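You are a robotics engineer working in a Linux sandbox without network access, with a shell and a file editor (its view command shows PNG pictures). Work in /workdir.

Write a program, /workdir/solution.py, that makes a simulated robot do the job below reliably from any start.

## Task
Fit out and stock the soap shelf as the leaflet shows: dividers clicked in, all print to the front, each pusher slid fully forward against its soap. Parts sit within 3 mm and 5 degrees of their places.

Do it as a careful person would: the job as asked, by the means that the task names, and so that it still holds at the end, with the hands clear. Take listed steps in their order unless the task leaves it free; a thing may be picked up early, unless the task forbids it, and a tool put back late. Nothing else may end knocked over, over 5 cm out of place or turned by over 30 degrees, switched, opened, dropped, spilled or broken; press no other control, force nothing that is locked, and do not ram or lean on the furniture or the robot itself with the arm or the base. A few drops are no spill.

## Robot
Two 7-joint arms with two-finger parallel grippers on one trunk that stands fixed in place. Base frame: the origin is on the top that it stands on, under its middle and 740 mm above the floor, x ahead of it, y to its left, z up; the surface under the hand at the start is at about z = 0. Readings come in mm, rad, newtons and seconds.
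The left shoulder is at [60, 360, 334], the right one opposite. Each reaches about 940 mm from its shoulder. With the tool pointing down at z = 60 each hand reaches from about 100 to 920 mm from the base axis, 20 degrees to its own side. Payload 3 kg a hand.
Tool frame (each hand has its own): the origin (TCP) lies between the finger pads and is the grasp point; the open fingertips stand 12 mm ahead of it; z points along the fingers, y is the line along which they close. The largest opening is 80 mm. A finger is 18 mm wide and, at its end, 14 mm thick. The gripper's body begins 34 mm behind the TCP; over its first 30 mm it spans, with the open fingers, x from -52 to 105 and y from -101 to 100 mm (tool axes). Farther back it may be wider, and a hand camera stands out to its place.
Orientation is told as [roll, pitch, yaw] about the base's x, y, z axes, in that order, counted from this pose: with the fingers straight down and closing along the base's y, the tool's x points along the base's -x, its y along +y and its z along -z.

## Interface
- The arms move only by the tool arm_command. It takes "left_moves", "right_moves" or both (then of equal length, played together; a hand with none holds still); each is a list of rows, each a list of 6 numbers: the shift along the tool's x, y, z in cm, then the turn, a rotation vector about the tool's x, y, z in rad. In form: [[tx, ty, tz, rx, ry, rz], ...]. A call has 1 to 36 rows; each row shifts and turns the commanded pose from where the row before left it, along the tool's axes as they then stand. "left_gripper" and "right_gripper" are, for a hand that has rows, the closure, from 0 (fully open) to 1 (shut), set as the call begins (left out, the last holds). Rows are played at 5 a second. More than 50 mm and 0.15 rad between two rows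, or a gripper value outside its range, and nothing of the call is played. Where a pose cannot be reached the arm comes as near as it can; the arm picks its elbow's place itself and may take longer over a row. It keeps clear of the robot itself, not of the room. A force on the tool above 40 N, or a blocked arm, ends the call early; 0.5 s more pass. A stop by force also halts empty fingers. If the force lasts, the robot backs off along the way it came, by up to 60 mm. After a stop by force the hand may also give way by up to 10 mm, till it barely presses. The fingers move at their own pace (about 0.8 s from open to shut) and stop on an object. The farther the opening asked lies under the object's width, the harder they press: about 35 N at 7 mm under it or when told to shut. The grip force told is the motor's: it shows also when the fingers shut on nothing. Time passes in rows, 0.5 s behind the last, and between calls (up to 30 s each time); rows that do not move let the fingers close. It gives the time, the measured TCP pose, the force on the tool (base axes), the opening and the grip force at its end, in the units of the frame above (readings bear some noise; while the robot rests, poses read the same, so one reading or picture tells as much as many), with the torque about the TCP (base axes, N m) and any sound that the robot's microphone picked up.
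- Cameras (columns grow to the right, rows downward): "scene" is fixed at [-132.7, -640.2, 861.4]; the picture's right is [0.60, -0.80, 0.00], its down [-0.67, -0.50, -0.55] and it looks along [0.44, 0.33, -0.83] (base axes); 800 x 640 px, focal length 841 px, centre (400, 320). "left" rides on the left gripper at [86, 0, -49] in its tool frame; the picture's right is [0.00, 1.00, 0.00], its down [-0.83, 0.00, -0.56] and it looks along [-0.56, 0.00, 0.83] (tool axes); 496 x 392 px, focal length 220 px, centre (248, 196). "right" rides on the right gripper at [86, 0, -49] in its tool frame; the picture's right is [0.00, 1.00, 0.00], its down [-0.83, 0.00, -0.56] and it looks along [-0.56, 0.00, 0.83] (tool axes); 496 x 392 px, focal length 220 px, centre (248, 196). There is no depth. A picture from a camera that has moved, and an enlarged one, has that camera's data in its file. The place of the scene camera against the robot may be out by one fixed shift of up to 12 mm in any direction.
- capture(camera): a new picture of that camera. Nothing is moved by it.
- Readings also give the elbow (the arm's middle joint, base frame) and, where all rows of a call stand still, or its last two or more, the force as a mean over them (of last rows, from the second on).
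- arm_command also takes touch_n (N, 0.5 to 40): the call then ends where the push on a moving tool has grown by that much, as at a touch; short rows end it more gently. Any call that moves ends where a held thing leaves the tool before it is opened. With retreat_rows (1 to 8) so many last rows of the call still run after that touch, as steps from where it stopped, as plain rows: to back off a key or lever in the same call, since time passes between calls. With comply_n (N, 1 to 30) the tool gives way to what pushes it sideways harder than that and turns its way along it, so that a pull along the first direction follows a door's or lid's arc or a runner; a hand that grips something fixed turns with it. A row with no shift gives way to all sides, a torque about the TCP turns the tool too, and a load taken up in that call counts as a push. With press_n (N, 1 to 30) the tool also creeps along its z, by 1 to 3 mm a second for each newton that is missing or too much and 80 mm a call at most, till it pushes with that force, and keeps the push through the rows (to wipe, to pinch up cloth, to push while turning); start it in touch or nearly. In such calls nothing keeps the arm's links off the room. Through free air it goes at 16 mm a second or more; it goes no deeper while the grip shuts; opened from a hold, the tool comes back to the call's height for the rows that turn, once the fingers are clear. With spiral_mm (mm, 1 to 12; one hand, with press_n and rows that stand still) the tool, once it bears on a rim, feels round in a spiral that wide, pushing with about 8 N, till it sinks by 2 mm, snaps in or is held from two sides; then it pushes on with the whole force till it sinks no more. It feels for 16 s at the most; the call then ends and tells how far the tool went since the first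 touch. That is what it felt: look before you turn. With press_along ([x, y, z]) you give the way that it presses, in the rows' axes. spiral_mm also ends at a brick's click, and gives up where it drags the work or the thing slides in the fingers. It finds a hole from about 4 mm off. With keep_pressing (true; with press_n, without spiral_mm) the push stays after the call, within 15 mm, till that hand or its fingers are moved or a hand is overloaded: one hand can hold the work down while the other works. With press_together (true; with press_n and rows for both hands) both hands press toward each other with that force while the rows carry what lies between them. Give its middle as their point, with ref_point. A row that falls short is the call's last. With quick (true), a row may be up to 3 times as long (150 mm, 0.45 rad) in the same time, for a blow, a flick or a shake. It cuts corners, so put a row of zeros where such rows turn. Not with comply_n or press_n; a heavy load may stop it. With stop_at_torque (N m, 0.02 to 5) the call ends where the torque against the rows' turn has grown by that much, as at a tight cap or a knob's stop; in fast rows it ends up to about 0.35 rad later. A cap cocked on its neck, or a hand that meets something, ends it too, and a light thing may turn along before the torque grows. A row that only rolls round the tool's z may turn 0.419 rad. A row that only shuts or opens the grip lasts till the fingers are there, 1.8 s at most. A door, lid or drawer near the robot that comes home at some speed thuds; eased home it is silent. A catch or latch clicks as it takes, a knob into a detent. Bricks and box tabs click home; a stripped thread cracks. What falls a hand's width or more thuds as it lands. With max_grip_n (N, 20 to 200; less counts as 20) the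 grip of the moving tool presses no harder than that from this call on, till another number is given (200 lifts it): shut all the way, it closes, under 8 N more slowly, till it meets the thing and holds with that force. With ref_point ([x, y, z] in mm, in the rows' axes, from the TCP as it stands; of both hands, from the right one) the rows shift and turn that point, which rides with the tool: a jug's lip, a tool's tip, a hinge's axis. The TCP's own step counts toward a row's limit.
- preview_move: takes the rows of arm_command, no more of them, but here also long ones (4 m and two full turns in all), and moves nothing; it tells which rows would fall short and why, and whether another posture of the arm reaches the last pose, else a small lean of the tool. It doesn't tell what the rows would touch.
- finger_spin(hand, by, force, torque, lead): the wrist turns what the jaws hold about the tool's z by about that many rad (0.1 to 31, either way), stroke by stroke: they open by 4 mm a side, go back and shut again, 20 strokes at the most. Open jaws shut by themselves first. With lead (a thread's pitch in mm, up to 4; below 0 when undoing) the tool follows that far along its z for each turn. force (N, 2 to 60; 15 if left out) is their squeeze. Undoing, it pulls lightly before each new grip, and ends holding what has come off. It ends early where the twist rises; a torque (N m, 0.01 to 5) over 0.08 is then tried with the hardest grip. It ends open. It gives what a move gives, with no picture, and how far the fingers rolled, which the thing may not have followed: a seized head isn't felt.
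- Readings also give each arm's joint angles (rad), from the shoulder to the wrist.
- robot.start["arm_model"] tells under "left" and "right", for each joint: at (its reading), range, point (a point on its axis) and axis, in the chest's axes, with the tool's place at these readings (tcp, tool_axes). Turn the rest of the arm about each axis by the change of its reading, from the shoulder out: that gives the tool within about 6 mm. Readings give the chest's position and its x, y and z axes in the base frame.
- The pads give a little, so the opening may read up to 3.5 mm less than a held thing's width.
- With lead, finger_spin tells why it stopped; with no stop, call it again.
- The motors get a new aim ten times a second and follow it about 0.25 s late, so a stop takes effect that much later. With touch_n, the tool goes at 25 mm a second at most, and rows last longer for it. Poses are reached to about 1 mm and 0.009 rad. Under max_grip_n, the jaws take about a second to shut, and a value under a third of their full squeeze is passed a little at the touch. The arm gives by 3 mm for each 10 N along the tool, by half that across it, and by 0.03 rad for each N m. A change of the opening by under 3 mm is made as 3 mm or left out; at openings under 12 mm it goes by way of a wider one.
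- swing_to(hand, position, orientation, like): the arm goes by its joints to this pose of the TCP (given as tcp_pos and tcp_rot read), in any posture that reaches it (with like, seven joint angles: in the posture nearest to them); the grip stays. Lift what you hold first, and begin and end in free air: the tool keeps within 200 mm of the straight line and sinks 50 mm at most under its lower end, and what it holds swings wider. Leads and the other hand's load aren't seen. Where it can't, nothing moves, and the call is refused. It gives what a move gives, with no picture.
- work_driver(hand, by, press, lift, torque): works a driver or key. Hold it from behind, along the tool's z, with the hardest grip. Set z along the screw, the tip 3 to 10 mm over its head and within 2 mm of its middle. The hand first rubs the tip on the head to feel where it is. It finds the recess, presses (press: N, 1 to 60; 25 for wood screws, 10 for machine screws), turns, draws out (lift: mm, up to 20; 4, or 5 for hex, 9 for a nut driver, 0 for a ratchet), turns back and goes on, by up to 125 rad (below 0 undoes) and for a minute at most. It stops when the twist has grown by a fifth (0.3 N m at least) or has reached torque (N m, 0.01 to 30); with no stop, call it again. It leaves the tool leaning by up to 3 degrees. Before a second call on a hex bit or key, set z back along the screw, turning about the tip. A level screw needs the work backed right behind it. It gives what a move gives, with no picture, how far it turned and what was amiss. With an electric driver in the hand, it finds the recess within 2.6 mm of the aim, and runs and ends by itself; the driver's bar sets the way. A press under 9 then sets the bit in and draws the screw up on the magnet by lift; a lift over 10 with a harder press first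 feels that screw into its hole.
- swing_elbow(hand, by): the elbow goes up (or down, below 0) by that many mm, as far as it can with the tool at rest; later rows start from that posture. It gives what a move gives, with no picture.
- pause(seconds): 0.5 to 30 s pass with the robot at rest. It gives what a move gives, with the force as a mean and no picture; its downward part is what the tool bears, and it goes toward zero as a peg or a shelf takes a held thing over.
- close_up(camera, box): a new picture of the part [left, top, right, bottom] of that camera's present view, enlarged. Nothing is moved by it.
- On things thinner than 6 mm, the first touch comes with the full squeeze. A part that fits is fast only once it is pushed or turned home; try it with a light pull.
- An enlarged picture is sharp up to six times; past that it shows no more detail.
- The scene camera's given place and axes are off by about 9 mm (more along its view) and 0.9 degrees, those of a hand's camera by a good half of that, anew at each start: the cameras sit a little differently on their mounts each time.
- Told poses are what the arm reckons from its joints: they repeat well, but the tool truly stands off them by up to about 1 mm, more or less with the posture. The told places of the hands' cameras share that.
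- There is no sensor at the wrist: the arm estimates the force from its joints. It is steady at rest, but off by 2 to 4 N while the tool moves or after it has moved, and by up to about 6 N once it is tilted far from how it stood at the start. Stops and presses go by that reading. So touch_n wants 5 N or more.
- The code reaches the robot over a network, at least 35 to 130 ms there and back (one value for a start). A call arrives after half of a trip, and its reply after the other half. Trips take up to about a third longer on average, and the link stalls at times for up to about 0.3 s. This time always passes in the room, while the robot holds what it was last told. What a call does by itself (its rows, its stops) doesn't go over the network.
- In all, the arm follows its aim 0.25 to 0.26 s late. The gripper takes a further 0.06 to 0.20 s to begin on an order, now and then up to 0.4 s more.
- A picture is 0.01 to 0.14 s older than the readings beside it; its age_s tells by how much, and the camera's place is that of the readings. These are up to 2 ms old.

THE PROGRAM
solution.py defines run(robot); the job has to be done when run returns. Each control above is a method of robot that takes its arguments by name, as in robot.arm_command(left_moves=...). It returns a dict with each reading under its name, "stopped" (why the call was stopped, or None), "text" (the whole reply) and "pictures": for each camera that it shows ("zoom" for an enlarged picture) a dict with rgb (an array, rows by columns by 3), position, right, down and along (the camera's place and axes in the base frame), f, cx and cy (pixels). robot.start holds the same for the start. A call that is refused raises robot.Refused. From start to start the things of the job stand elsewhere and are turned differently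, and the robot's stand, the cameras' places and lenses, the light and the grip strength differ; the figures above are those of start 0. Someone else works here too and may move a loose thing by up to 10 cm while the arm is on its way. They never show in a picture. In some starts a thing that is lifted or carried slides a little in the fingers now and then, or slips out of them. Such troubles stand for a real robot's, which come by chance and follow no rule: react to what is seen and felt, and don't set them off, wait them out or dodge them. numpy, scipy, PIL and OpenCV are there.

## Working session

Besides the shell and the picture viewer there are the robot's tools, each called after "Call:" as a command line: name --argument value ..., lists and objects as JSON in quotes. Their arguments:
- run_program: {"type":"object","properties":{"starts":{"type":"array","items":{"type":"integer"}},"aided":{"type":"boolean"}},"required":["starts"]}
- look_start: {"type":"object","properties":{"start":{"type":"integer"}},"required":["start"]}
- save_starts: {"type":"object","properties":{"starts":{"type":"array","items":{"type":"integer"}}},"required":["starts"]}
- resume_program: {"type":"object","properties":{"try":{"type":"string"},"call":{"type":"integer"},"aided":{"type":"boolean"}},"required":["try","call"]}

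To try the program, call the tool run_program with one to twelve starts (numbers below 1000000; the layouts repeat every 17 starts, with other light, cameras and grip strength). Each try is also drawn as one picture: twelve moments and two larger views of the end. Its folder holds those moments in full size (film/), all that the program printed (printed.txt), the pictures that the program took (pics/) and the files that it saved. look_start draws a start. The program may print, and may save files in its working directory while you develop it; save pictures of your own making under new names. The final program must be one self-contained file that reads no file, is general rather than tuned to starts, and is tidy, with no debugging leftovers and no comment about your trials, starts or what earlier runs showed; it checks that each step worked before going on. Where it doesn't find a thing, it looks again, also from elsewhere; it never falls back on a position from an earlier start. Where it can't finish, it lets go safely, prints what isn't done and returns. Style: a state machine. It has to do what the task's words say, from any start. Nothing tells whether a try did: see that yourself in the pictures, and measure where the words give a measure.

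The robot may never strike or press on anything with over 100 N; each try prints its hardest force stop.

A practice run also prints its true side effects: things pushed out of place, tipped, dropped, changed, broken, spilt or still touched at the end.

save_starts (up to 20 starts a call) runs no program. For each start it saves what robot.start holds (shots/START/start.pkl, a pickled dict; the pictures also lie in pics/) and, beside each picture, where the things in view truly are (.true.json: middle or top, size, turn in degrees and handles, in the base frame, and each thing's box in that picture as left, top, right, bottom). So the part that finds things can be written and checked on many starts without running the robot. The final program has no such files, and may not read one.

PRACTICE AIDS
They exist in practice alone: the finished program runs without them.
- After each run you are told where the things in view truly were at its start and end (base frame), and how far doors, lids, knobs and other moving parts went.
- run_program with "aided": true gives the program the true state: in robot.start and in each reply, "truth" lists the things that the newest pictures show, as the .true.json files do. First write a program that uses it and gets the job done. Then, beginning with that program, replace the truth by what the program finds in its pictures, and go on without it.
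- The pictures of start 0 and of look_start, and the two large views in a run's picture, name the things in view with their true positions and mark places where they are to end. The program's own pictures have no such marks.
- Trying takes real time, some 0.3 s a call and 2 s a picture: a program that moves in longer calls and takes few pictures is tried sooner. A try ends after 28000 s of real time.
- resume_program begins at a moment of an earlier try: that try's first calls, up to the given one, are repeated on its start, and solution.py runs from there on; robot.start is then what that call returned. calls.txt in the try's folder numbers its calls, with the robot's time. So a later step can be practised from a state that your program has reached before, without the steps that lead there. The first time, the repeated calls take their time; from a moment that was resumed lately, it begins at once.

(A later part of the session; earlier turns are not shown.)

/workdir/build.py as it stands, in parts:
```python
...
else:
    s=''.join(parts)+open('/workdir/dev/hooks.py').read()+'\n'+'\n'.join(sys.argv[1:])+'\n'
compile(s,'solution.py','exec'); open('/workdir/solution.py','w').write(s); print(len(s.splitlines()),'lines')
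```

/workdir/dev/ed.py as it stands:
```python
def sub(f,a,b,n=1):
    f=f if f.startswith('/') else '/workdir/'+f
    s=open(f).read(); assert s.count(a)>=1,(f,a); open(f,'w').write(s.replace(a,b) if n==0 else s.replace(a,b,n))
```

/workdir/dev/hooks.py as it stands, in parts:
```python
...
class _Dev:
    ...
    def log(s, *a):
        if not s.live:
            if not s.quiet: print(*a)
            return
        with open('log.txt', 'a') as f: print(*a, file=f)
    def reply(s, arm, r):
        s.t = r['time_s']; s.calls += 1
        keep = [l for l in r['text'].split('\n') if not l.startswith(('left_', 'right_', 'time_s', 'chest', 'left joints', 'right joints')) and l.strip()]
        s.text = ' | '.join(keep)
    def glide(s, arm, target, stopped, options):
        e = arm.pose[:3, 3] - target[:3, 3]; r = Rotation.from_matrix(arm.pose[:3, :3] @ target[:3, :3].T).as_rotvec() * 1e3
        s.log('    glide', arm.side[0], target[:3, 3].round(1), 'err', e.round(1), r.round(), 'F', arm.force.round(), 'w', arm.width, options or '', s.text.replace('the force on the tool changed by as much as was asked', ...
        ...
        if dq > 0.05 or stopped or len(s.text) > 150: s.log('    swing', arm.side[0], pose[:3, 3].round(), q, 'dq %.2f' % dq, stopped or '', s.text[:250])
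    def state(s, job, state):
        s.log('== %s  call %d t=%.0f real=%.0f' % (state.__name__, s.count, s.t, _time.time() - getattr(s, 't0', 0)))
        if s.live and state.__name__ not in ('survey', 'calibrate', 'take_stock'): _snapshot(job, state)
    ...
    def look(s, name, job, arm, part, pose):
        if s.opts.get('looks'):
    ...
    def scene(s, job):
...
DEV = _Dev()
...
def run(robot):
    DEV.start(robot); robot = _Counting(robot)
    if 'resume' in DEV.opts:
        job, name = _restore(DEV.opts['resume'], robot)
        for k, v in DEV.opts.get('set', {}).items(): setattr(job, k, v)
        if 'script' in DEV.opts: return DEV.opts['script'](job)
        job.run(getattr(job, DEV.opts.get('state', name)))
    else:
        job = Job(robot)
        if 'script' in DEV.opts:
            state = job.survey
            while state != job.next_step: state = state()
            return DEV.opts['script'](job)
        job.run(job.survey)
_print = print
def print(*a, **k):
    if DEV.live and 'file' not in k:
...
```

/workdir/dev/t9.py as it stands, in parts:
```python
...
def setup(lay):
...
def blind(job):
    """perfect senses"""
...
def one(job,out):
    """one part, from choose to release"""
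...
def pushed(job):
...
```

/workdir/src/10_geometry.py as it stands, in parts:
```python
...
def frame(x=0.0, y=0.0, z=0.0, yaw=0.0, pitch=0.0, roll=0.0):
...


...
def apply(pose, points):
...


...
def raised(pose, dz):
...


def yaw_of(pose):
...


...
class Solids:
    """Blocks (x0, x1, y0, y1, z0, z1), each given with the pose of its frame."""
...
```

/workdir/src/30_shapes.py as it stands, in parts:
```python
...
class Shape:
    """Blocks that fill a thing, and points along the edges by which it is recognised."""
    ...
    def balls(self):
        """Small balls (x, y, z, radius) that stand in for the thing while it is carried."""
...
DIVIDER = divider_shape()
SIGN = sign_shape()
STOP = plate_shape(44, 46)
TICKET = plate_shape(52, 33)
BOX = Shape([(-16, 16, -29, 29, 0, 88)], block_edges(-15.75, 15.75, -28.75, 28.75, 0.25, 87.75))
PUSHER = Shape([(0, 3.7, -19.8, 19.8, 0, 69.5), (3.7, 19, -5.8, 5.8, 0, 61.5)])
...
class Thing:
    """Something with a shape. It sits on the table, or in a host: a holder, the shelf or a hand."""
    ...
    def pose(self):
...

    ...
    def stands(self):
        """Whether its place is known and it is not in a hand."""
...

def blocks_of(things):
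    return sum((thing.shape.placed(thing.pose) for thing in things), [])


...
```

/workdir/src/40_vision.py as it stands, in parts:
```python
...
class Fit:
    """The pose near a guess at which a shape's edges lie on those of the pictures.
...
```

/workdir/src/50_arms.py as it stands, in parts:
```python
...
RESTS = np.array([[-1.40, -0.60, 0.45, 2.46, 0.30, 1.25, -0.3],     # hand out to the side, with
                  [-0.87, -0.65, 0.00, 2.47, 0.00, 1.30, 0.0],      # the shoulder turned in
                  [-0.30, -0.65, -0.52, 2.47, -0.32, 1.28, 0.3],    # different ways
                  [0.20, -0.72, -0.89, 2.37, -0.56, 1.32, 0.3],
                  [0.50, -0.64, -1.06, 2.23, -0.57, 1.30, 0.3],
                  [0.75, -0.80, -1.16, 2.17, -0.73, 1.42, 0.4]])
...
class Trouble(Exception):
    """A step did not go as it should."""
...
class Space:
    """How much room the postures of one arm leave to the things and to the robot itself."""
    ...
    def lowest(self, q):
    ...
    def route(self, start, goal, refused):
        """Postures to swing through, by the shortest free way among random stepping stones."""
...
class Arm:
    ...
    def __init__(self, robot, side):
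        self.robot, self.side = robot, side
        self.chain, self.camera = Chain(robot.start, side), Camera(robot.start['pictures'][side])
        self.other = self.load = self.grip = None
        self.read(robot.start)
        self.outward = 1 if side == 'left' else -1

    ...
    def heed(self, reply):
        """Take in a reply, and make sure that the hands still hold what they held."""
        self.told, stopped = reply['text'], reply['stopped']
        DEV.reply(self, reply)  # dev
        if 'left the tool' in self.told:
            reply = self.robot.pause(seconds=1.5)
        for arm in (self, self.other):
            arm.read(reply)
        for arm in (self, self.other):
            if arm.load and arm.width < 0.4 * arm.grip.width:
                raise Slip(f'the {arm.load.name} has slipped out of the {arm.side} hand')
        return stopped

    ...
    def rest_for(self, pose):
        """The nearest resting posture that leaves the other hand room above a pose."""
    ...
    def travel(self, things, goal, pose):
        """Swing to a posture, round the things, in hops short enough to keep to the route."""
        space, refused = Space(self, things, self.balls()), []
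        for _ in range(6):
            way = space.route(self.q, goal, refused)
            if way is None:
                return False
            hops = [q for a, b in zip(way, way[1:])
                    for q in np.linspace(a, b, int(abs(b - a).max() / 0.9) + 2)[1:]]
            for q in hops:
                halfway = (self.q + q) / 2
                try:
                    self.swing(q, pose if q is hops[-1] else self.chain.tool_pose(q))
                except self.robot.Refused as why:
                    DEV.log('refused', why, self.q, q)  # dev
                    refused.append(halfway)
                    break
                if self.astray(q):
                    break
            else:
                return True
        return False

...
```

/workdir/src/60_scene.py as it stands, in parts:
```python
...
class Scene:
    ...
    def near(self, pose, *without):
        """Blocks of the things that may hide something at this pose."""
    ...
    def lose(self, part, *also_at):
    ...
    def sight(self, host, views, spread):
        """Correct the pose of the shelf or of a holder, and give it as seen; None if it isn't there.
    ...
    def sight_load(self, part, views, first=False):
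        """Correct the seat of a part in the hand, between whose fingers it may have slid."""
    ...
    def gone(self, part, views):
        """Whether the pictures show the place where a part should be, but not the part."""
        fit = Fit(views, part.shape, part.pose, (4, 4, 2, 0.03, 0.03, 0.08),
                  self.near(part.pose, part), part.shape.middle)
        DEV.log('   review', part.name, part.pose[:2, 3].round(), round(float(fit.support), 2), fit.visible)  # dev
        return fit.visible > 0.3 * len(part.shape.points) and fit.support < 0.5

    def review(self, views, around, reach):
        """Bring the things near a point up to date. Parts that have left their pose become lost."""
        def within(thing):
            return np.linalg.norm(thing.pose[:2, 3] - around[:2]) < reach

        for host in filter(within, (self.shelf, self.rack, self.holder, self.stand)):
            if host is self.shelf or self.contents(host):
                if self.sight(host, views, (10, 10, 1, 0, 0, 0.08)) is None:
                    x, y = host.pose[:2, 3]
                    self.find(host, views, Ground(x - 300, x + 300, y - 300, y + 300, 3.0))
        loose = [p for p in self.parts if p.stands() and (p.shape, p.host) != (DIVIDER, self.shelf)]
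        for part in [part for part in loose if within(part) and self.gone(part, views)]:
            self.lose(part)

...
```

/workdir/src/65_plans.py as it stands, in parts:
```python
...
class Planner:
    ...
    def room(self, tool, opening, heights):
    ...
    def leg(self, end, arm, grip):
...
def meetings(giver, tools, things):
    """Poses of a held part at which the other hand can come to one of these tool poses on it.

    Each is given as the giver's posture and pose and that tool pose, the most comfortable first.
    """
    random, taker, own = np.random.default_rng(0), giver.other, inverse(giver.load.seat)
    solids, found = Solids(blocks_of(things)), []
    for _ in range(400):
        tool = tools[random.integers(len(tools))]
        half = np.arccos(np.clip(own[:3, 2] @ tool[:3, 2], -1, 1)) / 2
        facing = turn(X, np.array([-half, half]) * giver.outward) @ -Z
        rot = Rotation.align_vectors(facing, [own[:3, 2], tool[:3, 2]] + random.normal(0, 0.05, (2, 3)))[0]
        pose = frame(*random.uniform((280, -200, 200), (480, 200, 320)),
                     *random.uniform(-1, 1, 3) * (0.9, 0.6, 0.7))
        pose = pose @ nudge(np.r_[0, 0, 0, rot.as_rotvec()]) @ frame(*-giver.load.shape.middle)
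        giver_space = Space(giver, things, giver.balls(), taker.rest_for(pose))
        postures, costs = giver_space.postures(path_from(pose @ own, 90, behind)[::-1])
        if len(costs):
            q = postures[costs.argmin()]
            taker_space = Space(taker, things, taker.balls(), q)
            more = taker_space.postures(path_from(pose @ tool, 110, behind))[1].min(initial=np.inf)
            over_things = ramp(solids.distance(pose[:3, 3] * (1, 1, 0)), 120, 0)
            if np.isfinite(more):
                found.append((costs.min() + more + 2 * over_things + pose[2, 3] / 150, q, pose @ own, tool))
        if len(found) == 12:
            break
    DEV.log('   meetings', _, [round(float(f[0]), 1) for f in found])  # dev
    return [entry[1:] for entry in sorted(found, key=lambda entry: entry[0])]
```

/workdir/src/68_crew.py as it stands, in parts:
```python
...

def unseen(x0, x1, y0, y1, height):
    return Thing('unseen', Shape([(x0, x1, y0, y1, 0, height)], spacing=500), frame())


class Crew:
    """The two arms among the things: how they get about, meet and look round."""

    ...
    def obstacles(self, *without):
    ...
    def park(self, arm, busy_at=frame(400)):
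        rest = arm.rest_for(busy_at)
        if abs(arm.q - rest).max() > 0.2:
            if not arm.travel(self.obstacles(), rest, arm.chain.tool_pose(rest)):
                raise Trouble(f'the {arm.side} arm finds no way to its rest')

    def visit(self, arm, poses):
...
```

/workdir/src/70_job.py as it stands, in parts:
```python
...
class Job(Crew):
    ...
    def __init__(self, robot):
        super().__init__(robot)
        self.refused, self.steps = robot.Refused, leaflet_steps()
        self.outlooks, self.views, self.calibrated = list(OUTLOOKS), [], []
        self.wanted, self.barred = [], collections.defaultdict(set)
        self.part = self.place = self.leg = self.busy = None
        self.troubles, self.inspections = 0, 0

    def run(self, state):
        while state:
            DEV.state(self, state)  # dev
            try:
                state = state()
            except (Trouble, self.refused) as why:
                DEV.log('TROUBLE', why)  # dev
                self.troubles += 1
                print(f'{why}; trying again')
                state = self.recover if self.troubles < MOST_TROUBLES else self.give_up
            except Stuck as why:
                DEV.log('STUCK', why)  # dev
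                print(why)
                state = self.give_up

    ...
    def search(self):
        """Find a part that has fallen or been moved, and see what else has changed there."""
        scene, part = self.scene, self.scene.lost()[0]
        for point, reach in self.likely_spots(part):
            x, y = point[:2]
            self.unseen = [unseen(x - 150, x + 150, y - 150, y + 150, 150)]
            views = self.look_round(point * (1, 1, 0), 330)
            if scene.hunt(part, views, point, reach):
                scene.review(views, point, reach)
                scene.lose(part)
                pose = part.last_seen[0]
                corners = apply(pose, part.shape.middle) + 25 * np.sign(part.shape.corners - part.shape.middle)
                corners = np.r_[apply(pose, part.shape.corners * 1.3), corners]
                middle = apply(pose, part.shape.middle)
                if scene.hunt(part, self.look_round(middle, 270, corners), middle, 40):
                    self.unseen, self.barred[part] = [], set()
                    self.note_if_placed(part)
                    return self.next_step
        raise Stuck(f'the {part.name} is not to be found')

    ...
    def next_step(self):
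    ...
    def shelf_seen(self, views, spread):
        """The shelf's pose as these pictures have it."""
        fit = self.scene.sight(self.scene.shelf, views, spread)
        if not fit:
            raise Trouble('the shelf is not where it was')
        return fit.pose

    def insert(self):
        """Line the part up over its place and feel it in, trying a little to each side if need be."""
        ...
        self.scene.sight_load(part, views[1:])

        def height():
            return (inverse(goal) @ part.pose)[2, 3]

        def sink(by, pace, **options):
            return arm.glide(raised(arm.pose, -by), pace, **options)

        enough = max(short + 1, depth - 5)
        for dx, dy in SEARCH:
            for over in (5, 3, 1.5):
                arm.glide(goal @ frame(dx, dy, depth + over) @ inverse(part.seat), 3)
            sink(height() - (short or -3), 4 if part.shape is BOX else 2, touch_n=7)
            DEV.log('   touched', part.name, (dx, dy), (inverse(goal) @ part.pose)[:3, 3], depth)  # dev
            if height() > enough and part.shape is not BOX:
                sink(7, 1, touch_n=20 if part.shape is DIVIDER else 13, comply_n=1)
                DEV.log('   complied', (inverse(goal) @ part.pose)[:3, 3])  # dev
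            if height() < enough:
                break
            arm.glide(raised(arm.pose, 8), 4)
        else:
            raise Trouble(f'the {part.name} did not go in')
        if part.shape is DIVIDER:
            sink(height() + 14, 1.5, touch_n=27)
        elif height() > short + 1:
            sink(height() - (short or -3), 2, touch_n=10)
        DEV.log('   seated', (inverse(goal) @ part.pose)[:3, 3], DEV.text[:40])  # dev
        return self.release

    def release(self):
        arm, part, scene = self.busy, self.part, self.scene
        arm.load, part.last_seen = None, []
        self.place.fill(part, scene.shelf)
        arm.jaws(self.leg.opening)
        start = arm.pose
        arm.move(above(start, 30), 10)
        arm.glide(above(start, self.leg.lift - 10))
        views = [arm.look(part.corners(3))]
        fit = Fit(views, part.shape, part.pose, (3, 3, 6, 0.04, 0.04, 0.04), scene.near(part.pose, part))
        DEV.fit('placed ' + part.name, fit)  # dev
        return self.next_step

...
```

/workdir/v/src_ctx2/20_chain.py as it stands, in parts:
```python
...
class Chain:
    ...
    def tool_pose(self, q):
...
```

```bash
cd /workdir/dev; export OMP_NUM_THREADS=1 OPENBLAS_NUM_THREADS=1; cat > t34.py <<'EOF'
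from t9 import *
job=setup(int(sys.argv[1])); blind(job)
def park(arm,busy_at=frame(400),old=job.park):
    try: old(arm,busy_at)
    except Trouble:
        sp=Space(arm,job.obstacles(),arm.balls()); rest=arm.rest_for(busy_at)
        print(arm.side,'q',arm.q,'rest',rest,'other',arm.other.q,arm.pose[:3,3],arm.other.pose[:3,3],'room',sp.room(np.r_[[arm.q],RESTS],0),'low',sp.lowest(arm.q[None]))
        for r in RESTS: print(sp.route(arm.q,r,[]) is not None,end=' ')
        c,rad=arm.chain.balls(arm.q[None],sp.on_tool); d=cdist(c[0],sp.other_centres)-sp.other_radii-rad[:,None]; print(np.unravel_index(d.argmin(),d.shape),d.min())
        sys.exit()
job.park=park
while True:
    st=job.next_step()
    if st==job.inspect: break
    if st==job.push: pushed(job); continue
    one(job,[])
EOF
timeout 500 python3 t34.py 6
```

```text
right q [ 1.64  0.58  0.15  2.83 -1.83  2.17 -1.05] rest [ 0.5  -0.64 -1.06  2.23 -0.57  1.3   0.3 ] other [ 2.13 -1.43 -1.63  2.44 -0.36  1.11 -2.83] [202.99 -41.35 172.02] [324.43  40.19 239.34] room [ 21.73 170.45 164.18 166.33 161.43 166.04 150.52] low [21.73]
False False False False False False (np.int64(26), np.int64(42)) 64.13727643424504
```

```bash
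cd /workdir; python3 - <<'EOF'
import sys; sys.path.insert(0,'dev')
from ed import sub
sub('src/68_crew.py','''def unseen(x0, x1, y0, y1, height):
    return Thing('unseen', Shape([(x0, x1, y0, y1, 0, height)], spacing=500), frame())


''','')
sub('src/30_shapes.py','''def blocks_of(things):''','''def unseen(x0, x1, y0, y1, height):
    """A part of the table that the arms keep out of, up to some height."""
    return Thing('unseen', Shape([(x0, x1, y0, y1, 0, height)], spacing=500), frame())


def blocks_of(things):''')
sub('src/65_plans.py','''    solids, found = Solids(blocks_of(things)), []
''','''    solids, found = Solids(blocks_of(things)), []
    things = things + [unseen(0, 740, -700, 700, 80)]
''')
sub('src/65_plans.py','(480, 200, 320))','(480, 200, 350))')
sub('src/68_crew.py','''        rest = arm.rest_for(busy_at)
        if abs(arm.q - rest).max() > 0.2:
            if not arm.travel(self.obstacles(), rest, arm.chain.tool_pose(rest)):
                raise Trouble(f'the {arm.side} arm finds no way to its rest')
''','''        """Send an arm to rest; after the other one, should that be in its way."""
        def rests(one):
            q = one.rest_for(busy_at)
            return abs(one.q - q).max() < 0.2 or one.travel(self.obstacles(), q, one.chain.tool_pose(q))

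        if not (rests(arm) or rests(arm.other) and rests(arm)):
            raise Trouble(f'the {arm.side} arm finds no way to its rest')
''')
sub('src/50_arms.py','''        self.other = self.load = self.grip = None
''','''        self.other = self.load = self.grip = None
        self.snapped = False
''')
sub('src/50_arms.py','''        self.told, stopped = reply['text'], reply['stopped']
''','''        stopped = reply['stopped']
        self.snapped |= 'snap' in reply['text']
''')
sub('src/50_arms.py',"in self.told:","in reply['text']:")
sub('src/50_arms.py',"DEV.log('refused', why, self.q, q)","DEV.refused(self, space, why, q)")
sub('dev/hooks.py',"    def state(s, job, state):","""    def refused(s, arm, space, why, q):
        c, r = arm.chain.balls(q[None], space.on_tool); d = cdist(c[0], space.other_centres) - space.other_radii - r[:, None]
        s.log('refused', str(why)[:24], arm.side[0], arm.q, q, 'other', arm.other.q, 'room %.0f' % space.room(q[None])[0], 'gap %.0f' % d.min(), [int(k) for k in np.unravel_index(d.argmin(), d.shape)])
    def verdict(s, job):
        try: s.robot.capture(camera='scene')
        except Exception: pass
        r = s.robot.capture(camera='scene'); T = r.get('truth')
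        if not T: return
        _pk.dump(T, open('end_truth.pkl', 'wb')); out = []; shelf = job.scene.shelf.pose
        for step in job.steps:
            for pl in step:
                if pl.shape is PUSHER: continue
                kind = {DIVIDER: 'divider', STOP: 'front stop', SIGN: 'sign', BOX: '%s soap box' % pl.flavour, TICKET: '%s soap ticket' % pl.flavour}[pl.shape]
                seat = pl.seat.copy()
                if pl.shape is BOX: seat[0, 3] = -56 if 'first' in pl.name else -24
                want = apply(shelf @ seat, pl.shape.middle); c = [t for t in T if kind in t['name'] and 'centre' in t]
                t = min(c, key=lambda t: np.linalg.norm(t['centre'] - want)) if c else None
                if t is None or np.linalg.norm(t['centre'] - want) > 25: out.append(pl.name + ' ?'); continue
                d = t['centre'] - want; yaw = (t['yaw'] + 90 - np.degrees(yaw_of(shelf)) + 180) % 360 - 180
                if pl.shape in (DIVIDER, STOP): yaw = (yaw + 90) % 180 - 90
                if np.linalg.norm(d) > 2.4 or t['tilt'] > 3 or abs(yaw) > 3: out.append('%s %s tilt %s yaw %.0f' % (pl.name, d.round(1), t['tilt'], yaw))
        s.log('VERDICT', out)
    def state(s, job, state):""")
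sub('dev/hooks.py',"""        job.run(job.survey)
_print""","""        job.run(job.survey)
    DEV.verdict(job)
_print""")
sub('src/60_scene.py','(4, 4, 2, 0.03, 0.03, 0.08)','(4, 4, 2, 0.06, 0.06, 0.08)')
f='src/70_job.py'
sub(f,"self.troubles, self.inspections = 0, 0","self.troubles = self.setbacks = self.inspections = 0")
sub(f,"                self.troubles += 1\n","                self.troubles, self.setbacks = self.troubles + 1, self.setbacks + 1\n")
sub(f,'''                scene.review(views, point, reach)
                scene.lose(part)
                pose = part.last_seen[0]
                corners = apply(pose, part.shape.middle) + 25 * np.sign(part.shape.corners - part.shape.middle)
                corners = np.r_[apply(pose, part.shape.corners * 1.3), corners]
                middle = apply(pose, part.shape.middle)
                if''','''                middle, corners = part.middle(), part.corners(25)
                scene.review(views, point, reach, part)
                scene.lose(part, part.last_seen[-1])
                if''')
sub('src/60_scene.py',"def review(self, views, around, reach):","def review(self, views, around, reach, just_found=None):")
sub('src/60_scene.py',"        loose = [p for p in self.parts if p.stands() and (p.shape, p.host) != (DIVIDER, self.shelf)]\n","""        loose = [part for part in self.parts if part.stands() and part is not just_found
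                 and (part.shape, part.host) != (DIVIDER, self.shelf)]
""")
sub(f,'''        """The shelf's pose as these pictures have it."""
        fit = self.scene.sight(self.scene.shelf, views, spread)
        if not fit:
            raise Trouble('the shelf is not where it was')
        return fit.pose
''','''        """The shelf's pose as these pictures have it; after a setback, else as the look round had it."""
        pose = self.scene.sight(self.scene.shelf, views, spread)
        if pose is None and not self.setbacks:
            raise Trouble('the shelf is not where it was')
        return self.scene.shelf.pose if pose is None else pose
''')
sub(f,"        enough = max(short + 1, depth - 5)\n","        enough, arm.snapped = max(short + 1, depth - 5), False\n")
sub(f,'''            arm.glide(raised(arm.pose, 8), 4)
        else:
            raise Trouble(f'the {part.name} did not go in')
        if part.shape is DIVIDER:
            sink(height() + 14, 1.5, touch_n=27)
        elif''','''            arm.glide(raised(arm.pose, 8), 4)
            self.scene.sight_load(part, [arm.look(part.corners(8))])
        else:
            if self.setbacks:
                self.barred[part].add(('give', arm, self.leg.grip.kind))
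            raise Trouble(f'the {part.name} did not go in')
        if part.shape is DIVIDER:
            for force in (27, 36):
                if not arm.snapped:
                    sink(height() + force / 2, 1.5, touch_n=force)
            if not arm.snapped and height() > 1.5:
                raise Trouble('the divider did not click in')
        elif''')
sub(f,'''        views = [arm.look(part.corners(3))]
        fit = Fit(views, part.shape, part.pose, (3, 3, 6, 0.04, 0.04, 0.04), scene.near(part.pose, part))
        DEV.fit('placed ' + part.name, fit)  # dev
        return''','''        if part.shape is not DIVIDER and scene.gone(part, [arm.look(part.corners(5))]):
            scene.lose(part)
            raise Trouble(f'the {part.name} does not stand in its place')
        self.setbacks = 0
        return''')
sub('src/60_scene.py',"        DEV.log('   review', part.name, part.pose[:2, 3].round(), round(float(fit.support), 2), fit.visible)  # dev\n","        DEV.fit('review ' + part.name, fit, len(views) == 1 or fit.support < 0.5)  # dev\n")
EOF
cd dev; export OMP_NUM_THREADS=1 OPENBLAS_NUM_THREADS=1; (timeout 500 python3 t9.py 10 14 > /tmp/a.txt 2>&1 &  timeout 500 python3 t9.py 6 > /tmp/b.txt 2>&1; wait); cat /tmp/a.txt /tmp/b.txt | cut -c1-250; cd ..; python3 build.py
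```

```text
10 34s hops 129 
    rose soap: ['r Z/y o24 l-36 a0 0.1', 'l z/X o24 l0 a0 0.0', 'r Z/x o17 l0 a0 0.8', 'r Z/x o17 l0 a0 0.8'] 5s
14 42s hops 115 
    lemon soap: ['r Z/y o24 l-12 a0 0.2', 'l z/X o24 l0 a0 0.0', 'r Z/x o17 l0 a0 0.8', 'r Z/x o17 l0 a0 0.8'] 6s
6 118s hops 211 
    front stop: ['r Z/x o10 l36 a0 2.3', 'r Z/x o10 l36 a0 2.6'] 5s
    ocean soap: ['l Z/y o17 l0 a0 1.8', 'r z/X o24 l0 a0 0.0', 'l Z/X o17 l0 a0 0.8', 'l Z/X o17 l0 a0 0.8'] 8s
    rose ticket: ['r Z/Y o13 l-10 a0 4.2 low62', 'r Z/Y o13 l-10 a0 3.0'] 16s
    ocean ticket: ['r Z/x o9 l-17 a0 0.9', 'l Y/Z o13 l0 a0 0.0', 'r y/x o13 l0 a8 0.0', 'l Z/y o5 l0 a0 5.3 s6 low61', 'l Z/y o5 l0 a0 5.3 s6 low61'] 18s
    lemon ticket: ['r Z/Y o5 l-5 a0 3.2', 'NOWAY carry', 'l z/Y o13 l0 a0 0.0', 'r Z/Y o5 l-10 a0 9.9 s6 low61', 'r Z/Y o5 l-10 a0 9.9 s6 low61'] 15s
2509 lines
```

Call:
run_program --starts '[4,6,9,13,3,16]' --aided true

```text
start 4: the program ran to its end; ended at 5753 s after 3895 calls; force stops 2, the hardest at 40 N; side effects: none; picture: runs/030_start4/film.png
truly, at the start (base frame, mm): front stop middle [273.0, -568.0, 27.0], turned -94.0 degrees; rose soap ticket middle [193.0, -563.0, 21.0], turned -94.0 degrees; rose soap box middle [94.0, -22.0, 44.0], turned -69.0 degrees; rose soap box middle [448.0, -151.0, 44.0], turned 131.0 degrees; front stop middle [313.0, -571.0, 27.0], turned -94.0 degrees; lemon soap ticket middle [233.0, -566.0, 21.0], turned -94.0 degrees; lemon soap box middle [282.0, 248.0, 44.0], turned 13.0 degrees; front stop middle [353.0, -574.0, 27.0], turned -94.0 degrees; ocean soap ticket middle [153.0, -560.0, 21.0], turned -94.0 degrees; ocean soap box middle [410.0, 244.0, 44.0], turned 101.0 degrees; offer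 sign middle [423.0, 81.0, 82.0], turned -97.0 degrees; divider middle [343.0, -366.0, 30.0], turned -99.0 degrees; divider middle [338.0, -401.0, 30.0], turned -99.0 degrees; divider middle [332.0, -437.0, 30.0], turned -99.0 degrees; divider middle [327.0, -472.0, 30.0], turned -99.0 degrees; leaflet middle [600.0, -186.0, 133.0], turned -93.0 degrees
truly, at the end (base frame, mm): front stop middle [223.0, -200.0, 35.0], turned -90.0 degrees; rose soap ticket middle [184.0, -134.0, 29.0], turned -89.0 degrees; rose soap box middle [276.0, -136.0, 60.0], turned -90.0 degrees; rose soap box middle [244.0, -134.0, 60.0], turned -90.0 degrees; front stop middle [223.0, -265.0, 35.0], turned -90.0 degrees; lemon soap ticket middle [233.0, -565.0, 21.0], turned -96.0 degrees; lemon soap box middle [276.0, -199.0, 60.0], turned -90.0 degrees; lemon soap box middle [244.0, -200.0, 60.0], turned -90.0 degrees; ocean soap ticket middle [194.0, 39.0, 1.0], turned -90.0 degrees; ocean soap box middle [276.0, -265.0, 60.0], turned -90.0 degrees; ocean soap box middle [244.0, -267.0, 60.0], turned -90.0 degrees; offer sign middle [423.0, 81.0, 82.0], turned -97.0 degrees; divider middle [300.0, -167.0, 38.0], turned -90.0 degrees; divider middle [300.0, -101.0, 38.0], turned -90.0 degrees; divider middle [300.0, -299.0, 38.0], turned -90.0 degrees; divider middle [300.0, -233.0, 38.0], turned -90.0 degrees
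truly, parts that move: right pusher slides from 0 (shut) to 118 (open) mm: -0 at the start, -0 to -0 on the way, 0 at the end; middle pusher slides from 0 (shut) to 118 (open) mm: 0 at the start, 0 to 0 on the way, 0 at the end; left pusher slides from 0 (shut) to 118 (open) mm: 0 at the start, 0 to 0 on the way, 0 at the end
Not done: ocean ticket, lemon ticket, sign

start 6: the program ran to its end; ended at 3623 s after 2413 calls; force stops 3, the hardest at 40 N; side effects: none; picture: runs/030_start6/film.png
truly, at the start (base frame, mm): front stop middle [258.0, -587.0, 27.0], turned -77.0 degrees; rose soap ticket middle [180.0, -604.0, 21.0], turned -77.0 degrees; rose soap box middle [319.0, 261.0, 44.0], turned -134.0 degrees; front stop middle [297.0, -578.0, 27.0], turned -77.0 degrees; lemon soap ticket middle [219.0, -595.0, 21.0], turned -77.0 degrees; lemon soap box middle [484.0, -8.0, 44.0], turned -103.0 degrees; front stop middle [336.0, -569.0, 27.0], turned -77.0 degrees; ocean soap ticket middle [141.0, -613.0, 21.0], turned -77.0 degrees; ocean soap box middle [92.0, 29.0, 44.0], turned -53.0 degrees; ocean soap box middle [80.0, 129.0, 44.0], turned -92.0 degrees; offer sign middle [376.0, 111.0, 82.0], turned -85.0 degrees; divider middle [309.0, -376.0, 30.0], turned -91.0 degrees; divider middle [309.0, -412.0, 30.0], turned -91.0 degrees; divider middle [309.0, -448.0, 30.0], turned -91.0 degrees; divider middle [308.0, -484.0, 30.0], turned -91.0 degrees; divider holder middle [309.0, -430.0, 6.0], turned -91.0 degrees
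truly, at the end (base frame, mm): front stop middle [223.0, -201.0, 35.0], turned -90.0 degrees; rose soap ticket middle [186.0, -135.0, 28.0], turned -90.0 degrees; rose soap box middle [276.0, -135.0, 60.0], turned -90.0 degrees; rose soap box middle [244.0, -135.0, 60.0], turned -90.0 degrees; front stop middle [223.0, -266.0, 35.0], turned -91.0 degrees; lemon soap ticket middle [218.0, -595.0, 21.0], turned -77.0 degrees; lemon soap box middle [276.0, -199.0, 60.0], turned -90.0 degrees; lemon soap box middle [244.0, -200.0, 60.0], turned -90.0 degrees; front stop middle [223.0, -134.0, 35.0], turned -90.0 degrees; ocean soap ticket middle [187.0, -249.0, 36.0], turned -93.0 degrees; ocean soap box middle [276.0, -268.0, 60.0], turned -90.0 degrees; ocean soap box middle [244.0, -266.0, 60.0], turned -90.0 degrees; offer sign middle [376.0, 111.0, 82.0], turned -85.0 degrees; divider middle [300.0, -101.0, 38.0], turned -90.0 degrees; divider middle [300.0, -167.0, 38.0], turned -90.0 degrees; divider middle [301.0, -299.0, 38.0], turned -90.0 degrees
solution.py:633: RuntimeWarning: divide by zero encountered in divide
  a, b = (np.float32(limit - eye) / ray for limit in limits)
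the ocean ticket is not to be found
Not done: ocean ticket, lemon ticket, sign

start 9: the program ran to its end; ended at 1315 s after 920 calls; force stops 0; side effects: none; picture: runs/030_start9/film.png
truly, at the start (base frame, mm): front stop middle [280.0, -240.0, 27.0], turned -80.0 degrees; rose soap ticket middle [202.0, -254.0, 21.0], turned -80.0 degrees; rose soap box middle [308.0, 506.0, 44.0], turned 52.0 degrees; rose soap box middle [421.0, 637.0, 44.0], turned 46.0 degrees; front stop middle [320.0, -234.0, 27.0], turned -80.0 degrees; lemon soap ticket middle [241.0, -247.0, 21.0], turned -80.0 degrees; lemon soap box middle [234.0, 353.0, 44.0], turned 85.0 degrees; lemon soap box middle [353.0, 316.0, 44.0], turned -43.0 degrees; front stop middle [359.0, -227.0, 27.0], turned -80.0 degrees; ocean soap ticket middle [162.0, -260.0, 21.0], turned -80.0 degrees; ocean soap box middle [601.0, 336.0, 44.0], turned -172.0 degrees; ocean soap box middle [306.0, 419.0, 44.0], turned -126.0 degrees; offer sign middle [449.0, 394.0, 82.0], turned -82.0 degrees; divider middle [352.0, -17.0, 30.0], turned -96.0 degrees; divider middle [348.0, -53.0, 30.0], turned -96.0 degrees; divider middle [345.0, -89.0, 30.0], turned -96.0 degrees
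truly, at the end (base frame, mm): front stop middle [272.0, 151.0, 35.0], turned -90.0 degrees; rose soap ticket middle [391.0, -361.0, 1.0], turned -97.0 degrees; rose soap box middle [326.0, 216.0, 60.0], turned -90.0 degrees; rose soap box middle [294.0, 217.0, 60.0], turned -90.0 degrees; front stop middle [272.0, 84.0, 35.0], turned -90.0 degrees; lemon soap ticket middle [242.0, -247.0, 21.0], turned -80.0 degrees; lemon soap box middle [326.0, 151.0, 60.0], turned -90.0 degrees; lemon soap box middle [294.0, 149.0, 60.0], turned -90.0 degrees; front stop middle [272.0, 217.0, 35.0], turned -90.0 degrees; ocean soap ticket middle [163.0, -261.0, 21.0], turned -80.0 degrees; ocean soap box middle [326.0, 84.0, 60.0], turned -90.0 degrees; ocean soap box middle [294.0, 84.0, 60.0], turned -90.0 degrees; offer sign middle [449.0, 394.0, 82.0], turned -82.0 degrees; divider middle [350.0, 51.0, 38.0], turned -90.0 degrees; divider middle [350.0, 117.0, 38.0], turned -90.0 degrees; divider middle [350.0, 183.0, 38.0], turned -90.0 degrees
Not done: rose ticket, ocean ticket, lemon ticket, sign

start 13: the program ran to its end; ended at 1386 s after 958 calls; force stops 0; side effects: none; picture: runs/030_start13/film.png
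truly, at the start (base frame, mm): front stop middle [364.0, -342.0, 27.0], turned -81.0 degrees; rose soap ticket middle [285.0, -355.0, 21.0], turned -81.0 degrees; rose soap box middle [56.0, 208.0, 44.0], turned -166.0 degrees; rose soap box middle [269.0, 407.0, 44.0], turned -32.0 degrees; front stop middle [404.0, -335.0, 27.0], turned -81.0 degrees; lemon soap ticket middle [325.0, -348.0, 21.0], turned -81.0 degrees; lemon soap box middle [388.0, 246.0, 44.0], turned -172.0 degrees; lemon soap box middle [241.0, 312.0, 44.0], turned 116.0 degrees; front stop middle [443.0, -328.0, 27.0], turned -81.0 degrees; ocean soap ticket middle [246.0, -361.0, 21.0], turned -81.0 degrees; ocean soap box middle [164.0, 219.0, 44.0], turned 73.0 degrees; ocean soap box middle [431.0, 468.0, 44.0], turned -39.0 degrees; offer sign middle [583.0, 295.0, 82.0], turned -74.0 degrees; divider middle [307.0, -119.0, 30.0], turned -75.0 degrees; divider middle [316.0, -154.0, 30.0], turned -75.0 degrees; divider middle [326.0, -189.0, 30.0], turned -75.0 degrees
truly, at the end (base frame, mm): front stop middle [272.0, 116.0, 35.0], turned -90.0 degrees; rose soap ticket middle [234.0, 117.0, 29.0], turned -90.0 degrees; rose soap box middle [325.0, 116.0, 60.0], turned -90.0 degrees; rose soap box middle [293.0, 117.0, 60.0], turned -90.0 degrees; front stop middle [271.0, 50.0, 35.0], turned -90.0 degrees; lemon soap ticket middle [234.0, 50.0, 29.0], turned -90.0 degrees; lemon soap box middle [325.0, 49.0, 60.0], turned -90.0 degrees; lemon soap box middle [293.0, 51.0, 60.0], turned -90.0 degrees; front stop middle [271.0, -16.0, 35.0], turned -90.0 degrees; ocean soap ticket middle [234.0, -17.0, 29.0], turned -90.0 degrees; ocean soap box middle [325.0, -16.0, 60.0],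 turned -90.0 degrees; ocean soap box middle [293.0, -15.0, 60.0], turned -90.0 degrees; offer sign middle [433.0, 49.0, 90.0], turned -90.0 degrees; divider middle [349.0, -49.0, 38.0], turned -90.0 degrees; divider middle [349.0, 17.0, 38.0], turned -90.0 degrees; divider middle [349.0, 83.0, 38.0], turned -90.0 degrees
solution.py:633: RuntimeWarning: divide by zero encountered in divide
  a, b = (np.float32(limit - eye) / ray for limit in limits)
The shelf is fitted out and stocked.

start 3: the program ran to its end; ended at 1381 s after 990 calls; force stops 7, the hardest at 46 N; side effects: none; picture: runs/030_start3/film.png
truly, at the start (base frame, mm): front stop middle [368.0, -548.0, 27.0], turned -83.0 degrees; rose soap ticket middle [289.0, -558.0, 21.0], turned -83.0 degrees; rose soap box middle [342.0, 213.0, 44.0], turned -92.0 degrees; rose soap box middle [320.0, 77.0, 44.0], turned 116.0 degrees; front stop middle [408.0, -543.0, 27.0], turned -83.0 degrees; lemon soap ticket middle [329.0, -553.0, 21.0], turned -83.0 degrees; lemon soap box middle [178.0, -178.0, 44.0], turned 85.0 degrees; lemon soap box middle [130.0, 41.0, 44.0], turned 48.0 degrees; front stop middle [448.0, -538.0, 27.0], turned -83.0 degrees; ocean soap ticket middle [249.0, -563.0, 21.0], turned -83.0 degrees; ocean soap box middle [201.0, 184.0, 44.0], turned 56.0 degrees; ocean soap box middle [350.0, 311.0, 44.0], turned 87.0 degrees; offer sign middle [468.0, 151.0, 82.0], turned -97.0 degrees; divider middle [350.0, -327.0, 30.0], turned -95.0 degrees; divider middle [347.0, -362.0, 30.0], turned -95.0 degrees; divider middle [344.0, -398.0, 30.0], turned -95.0 degrees
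truly, at the end (base frame, mm): front stop middle [274.0, -84.0, 35.0], turned -90.0 degrees; rose soap ticket middle [234.0, -83.0, 29.0], turned -89.0 degrees; rose soap box middle [294.0, -83.0, 60.0], turned -90.0 degrees; rose soap box middle [326.0, -84.0, 60.0], turned -90.0 degrees; front stop middle [273.0, -150.0, 35.0], turned -89.0 degrees; lemon soap ticket middle [235.0, -150.0, 29.0], turned -90.0 degrees; lemon soap box middle [294.0, -150.0, 60.0], turned -90.0 degrees; lemon soap box middle [326.0, -151.0, 60.0], turned -90.0 degrees; front stop middle [272.0, -216.0, 35.0], turned -90.0 degrees; ocean soap ticket middle [234.0, -216.0, 29.0], turned -90.0 degrees; ocean soap box middle [326.0, -216.0, 60.0], turned -90.0 degrees; ocean soap box middle [294.0, -217.0, 60.0], turned -90.0 degrees; offer sign middle [433.0, -150.0, 90.0], turned -90.0 degrees; divider middle [350.0, -249.0, 38.0], turned -90.0 degrees; divider middle [350.0, -183.0, 38.0], turned -90.0 degrees; divider middle [350.0, -51.0, 38.0], turned -90.0 degrees
The shelf is fitted out and stocked.

start 16: the program ran to its end; ended at 1172 s after 841 calls; force stops 0; side effects: none; picture: runs/030_start16/film.png
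truly, at the start (base frame, mm): front stop middle [338.0, -241.0, 27.0], turned -96.0 degrees; rose soap ticket middle [259.0, -233.0, 21.0], turned -96.0 degrees; rose soap box middle [307.0, 528.0, 44.0], turned -30.0 degrees; rose soap box middle [122.0, 154.0, 44.0], turned 170.0 degrees; front stop middle [378.0, -245.0, 27.0], turned -96.0 degrees; lemon soap ticket middle [298.0, -237.0, 21.0], turned -96.0 degrees; lemon soap box middle [271.0, 427.0, 44.0], turned 128.0 degrees; lemon soap box middle [232.0, 316.0, 44.0], turned 32.0 degrees; front stop middle [418.0, -249.0, 27.0], turned -96.0 degrees; ocean soap ticket middle [219.0, -229.0, 21.0], turned -96.0 degrees; ocean soap box middle [404.0, 317.0, 44.0], turned -131.0 degrees; ocean soap box middle [530.0, 450.0, 44.0], turned -24.0 degrees; offer sign middle [449.0, 474.0, 82.0], turned -92.0 degrees; divider middle [318.0, -38.0, 30.0], turned -90.0 degrees; divider middle [318.0, -74.0, 30.0], turned -90.0 degrees; divider middle [318.0, -110.0, 30.0], turned -90.0 degrees
truly, at the end (base frame, mm): front stop middle [272.0, 151.0, 35.0], turned -90.0 degrees; rose soap ticket middle [234.0, 217.0, 28.0], turned -90.0 degrees; rose soap box middle [293.0, 217.0, 60.0], turned -90.0 degrees; rose soap box middle [325.0, 217.0, 60.0], turned -90.0 degrees; front stop middle [271.0, 217.0, 35.0], turned -90.0 degrees; lemon soap ticket middle [234.0, 150.0, 28.0], turned -90.0 degrees; lemon soap box middle [325.0, 151.0, 60.0], turned -90.0 degrees; lemon soap box middle [293.0, 152.0, 60.0], turned -90.0 degrees; front stop middle [271.0, 84.0, 35.0], turned -90.0 degrees; ocean soap ticket middle [235.0, 84.0, 28.0], turned -90.0 degrees; ocean soap box middle [325.0, 84.0, 60.0], turned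 -90.0 degrees; ocean soap box middle [293.0, 86.0, 60.0], turned -90.0 degrees; offer sign middle [433.0, 151.0, 90.0], turned -90.0 degrees; divider middle [349.0, 118.0, 38.0], turned -90.0 degrees; divider middle [349.0, 184.0, 38.0], turned -90.0 degrees; divider middle [349.0, 52.0, 38.0], turned -90.0 degrees
solution.py:633: RuntimeWarning: divide by zero encountered in divide
  a, b = (np.float32(limit - eye) / ray for limit in limits)
The shelf is fitted out and stocked.
```

```bash
cd /workdir; cat > dev/brief.sh <<'EOF'
#!/bin/bash
# brief.sh RUNPREFIX
for d in /workdir/runs/$1*; do echo "## $(basename $d) $(grep '^==' $d/log.txt | tail -1 | cut -c3-) refused $(grep -c '^refused' $d/log.txt) handovers $(grep -c '^== hand_over' $d/log.txt)"
grep -E "TROUBLE|STUCK|SLID|VERDICT|PRINT Not|^== show" $d/log.txt | cut -c1-${2:-260} | uniq -c | sed 's/^ *1 /  /' | head -${3:-14}; done
EOF
chmod +x dev/brief.sh; dev/brief.sh 030
```

```text
## 030_start13  finish  call 952 t=1376 real=732 refused 24 handovers 6
      2    SLID
      2 TROUBLE the rose ticket is not seen in the hand
  TROUBLE the rose ticket does not stand in its place
  VERDICT ['divider ?', 'ocean ticket [ 1.4 -1.3  0.5] tilt 4 yaw 0']
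## 030_start16  finish  call 835 t=1163 real=612 refused 7 handovers 0
  TROUBLE the divider has slipped out of the left hand
  TROUBLE the right hand did not get where it should
  TROUBLE the sign is not where it was
  VERDICT ['divider ?', 'rose ticket [ 0.6  0.5 -0.5] tilt 8 yaw -0', 'ocean ticket [ 1.3 -0.5 -0.5] tilt 8 yaw -0', 'lemon ticket [ 0.4 -0.5 -0.5] tilt 7 yaw -0']
## 030_start3  finish  call 985 t=1374 real=786 refused 28 handovers 2
      3    SLID
  TROUBLE the sign did not go in
  VERDICT ['divider ?', 'front stop [ 1.3 -0.7  0. ] tilt 5 yaw -0', 'lemon ticket [ 0.8 -0.5  0.5] tilt 4 yaw -0']
## 030_start4  finish  call 3890 t=5747 real=2789 refused 323 handovers 28
     SLID
      5 TROUBLE the ocean ticket cannot be put in as it is held
  == show  call 1260 t=1863 real=1010
      2 TROUBLE the ocean ticket cannot be put in as it is held
  == show  call 1481 t=2197 real=1173
      3 TROUBLE the ocean ticket cannot be put in as it is held
  == show  call 1808 t=2685 real=1403
  TROUBLE the ocean ticket cannot be put in as it is held
  == show  call 1919 t=2857 real=1481
      4 TROUBLE the ocean ticket cannot be put in as it is held
  == show  call 2359 t=3476 real=1763
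  TROUBLE the ocean ticket cannot be put in as it is held
  == show  call 2471 t=3650 real=1846
      2 TROUBLE the ocean ticket cannot be put in as it is held
## 030_start6  finish  call 2409 t=3617 real=1809 refused 135 handovers 15
      2    SLID
  TROUBLE the ocean ticket has slipped out of the left hand
  == show  call 881 t=1356 real=766
  TROUBLE the ocean ticket cannot be put in as it is held
  == show  call 1016 t=1579 real=878
  TROUBLE the ocean ticket cannot be put in as it is held
     SLID
  == show  call 1126 t=1749 real=959
      2 TROUBLE the ocean ticket cannot be put in as it is held
     SLID
  == show  call 1358 t=2100 real=1135
  TROUBLE the ocean ticket cannot be put in as it is held
     SLID
  TROUBLE the ocean ticket cannot be put in as it is held
## 030_start9  finish  call 915 t=1308 real=692 refused 77 handovers 2
  TROUBLE the right hand did not get where it should
     29 TROUBLE the right arm finds no way to its rest
  PRINT Not done: rose ticket, ocean ticket, lemon ticket, sign
  VERDICT ['divider ?', 'front stop [-0.4 -0.1  0. ] tilt 4 yaw 0', 'rose ticket ?', 'ocean ticket ?', 'lemon ticket ?', 'sign ?']
```

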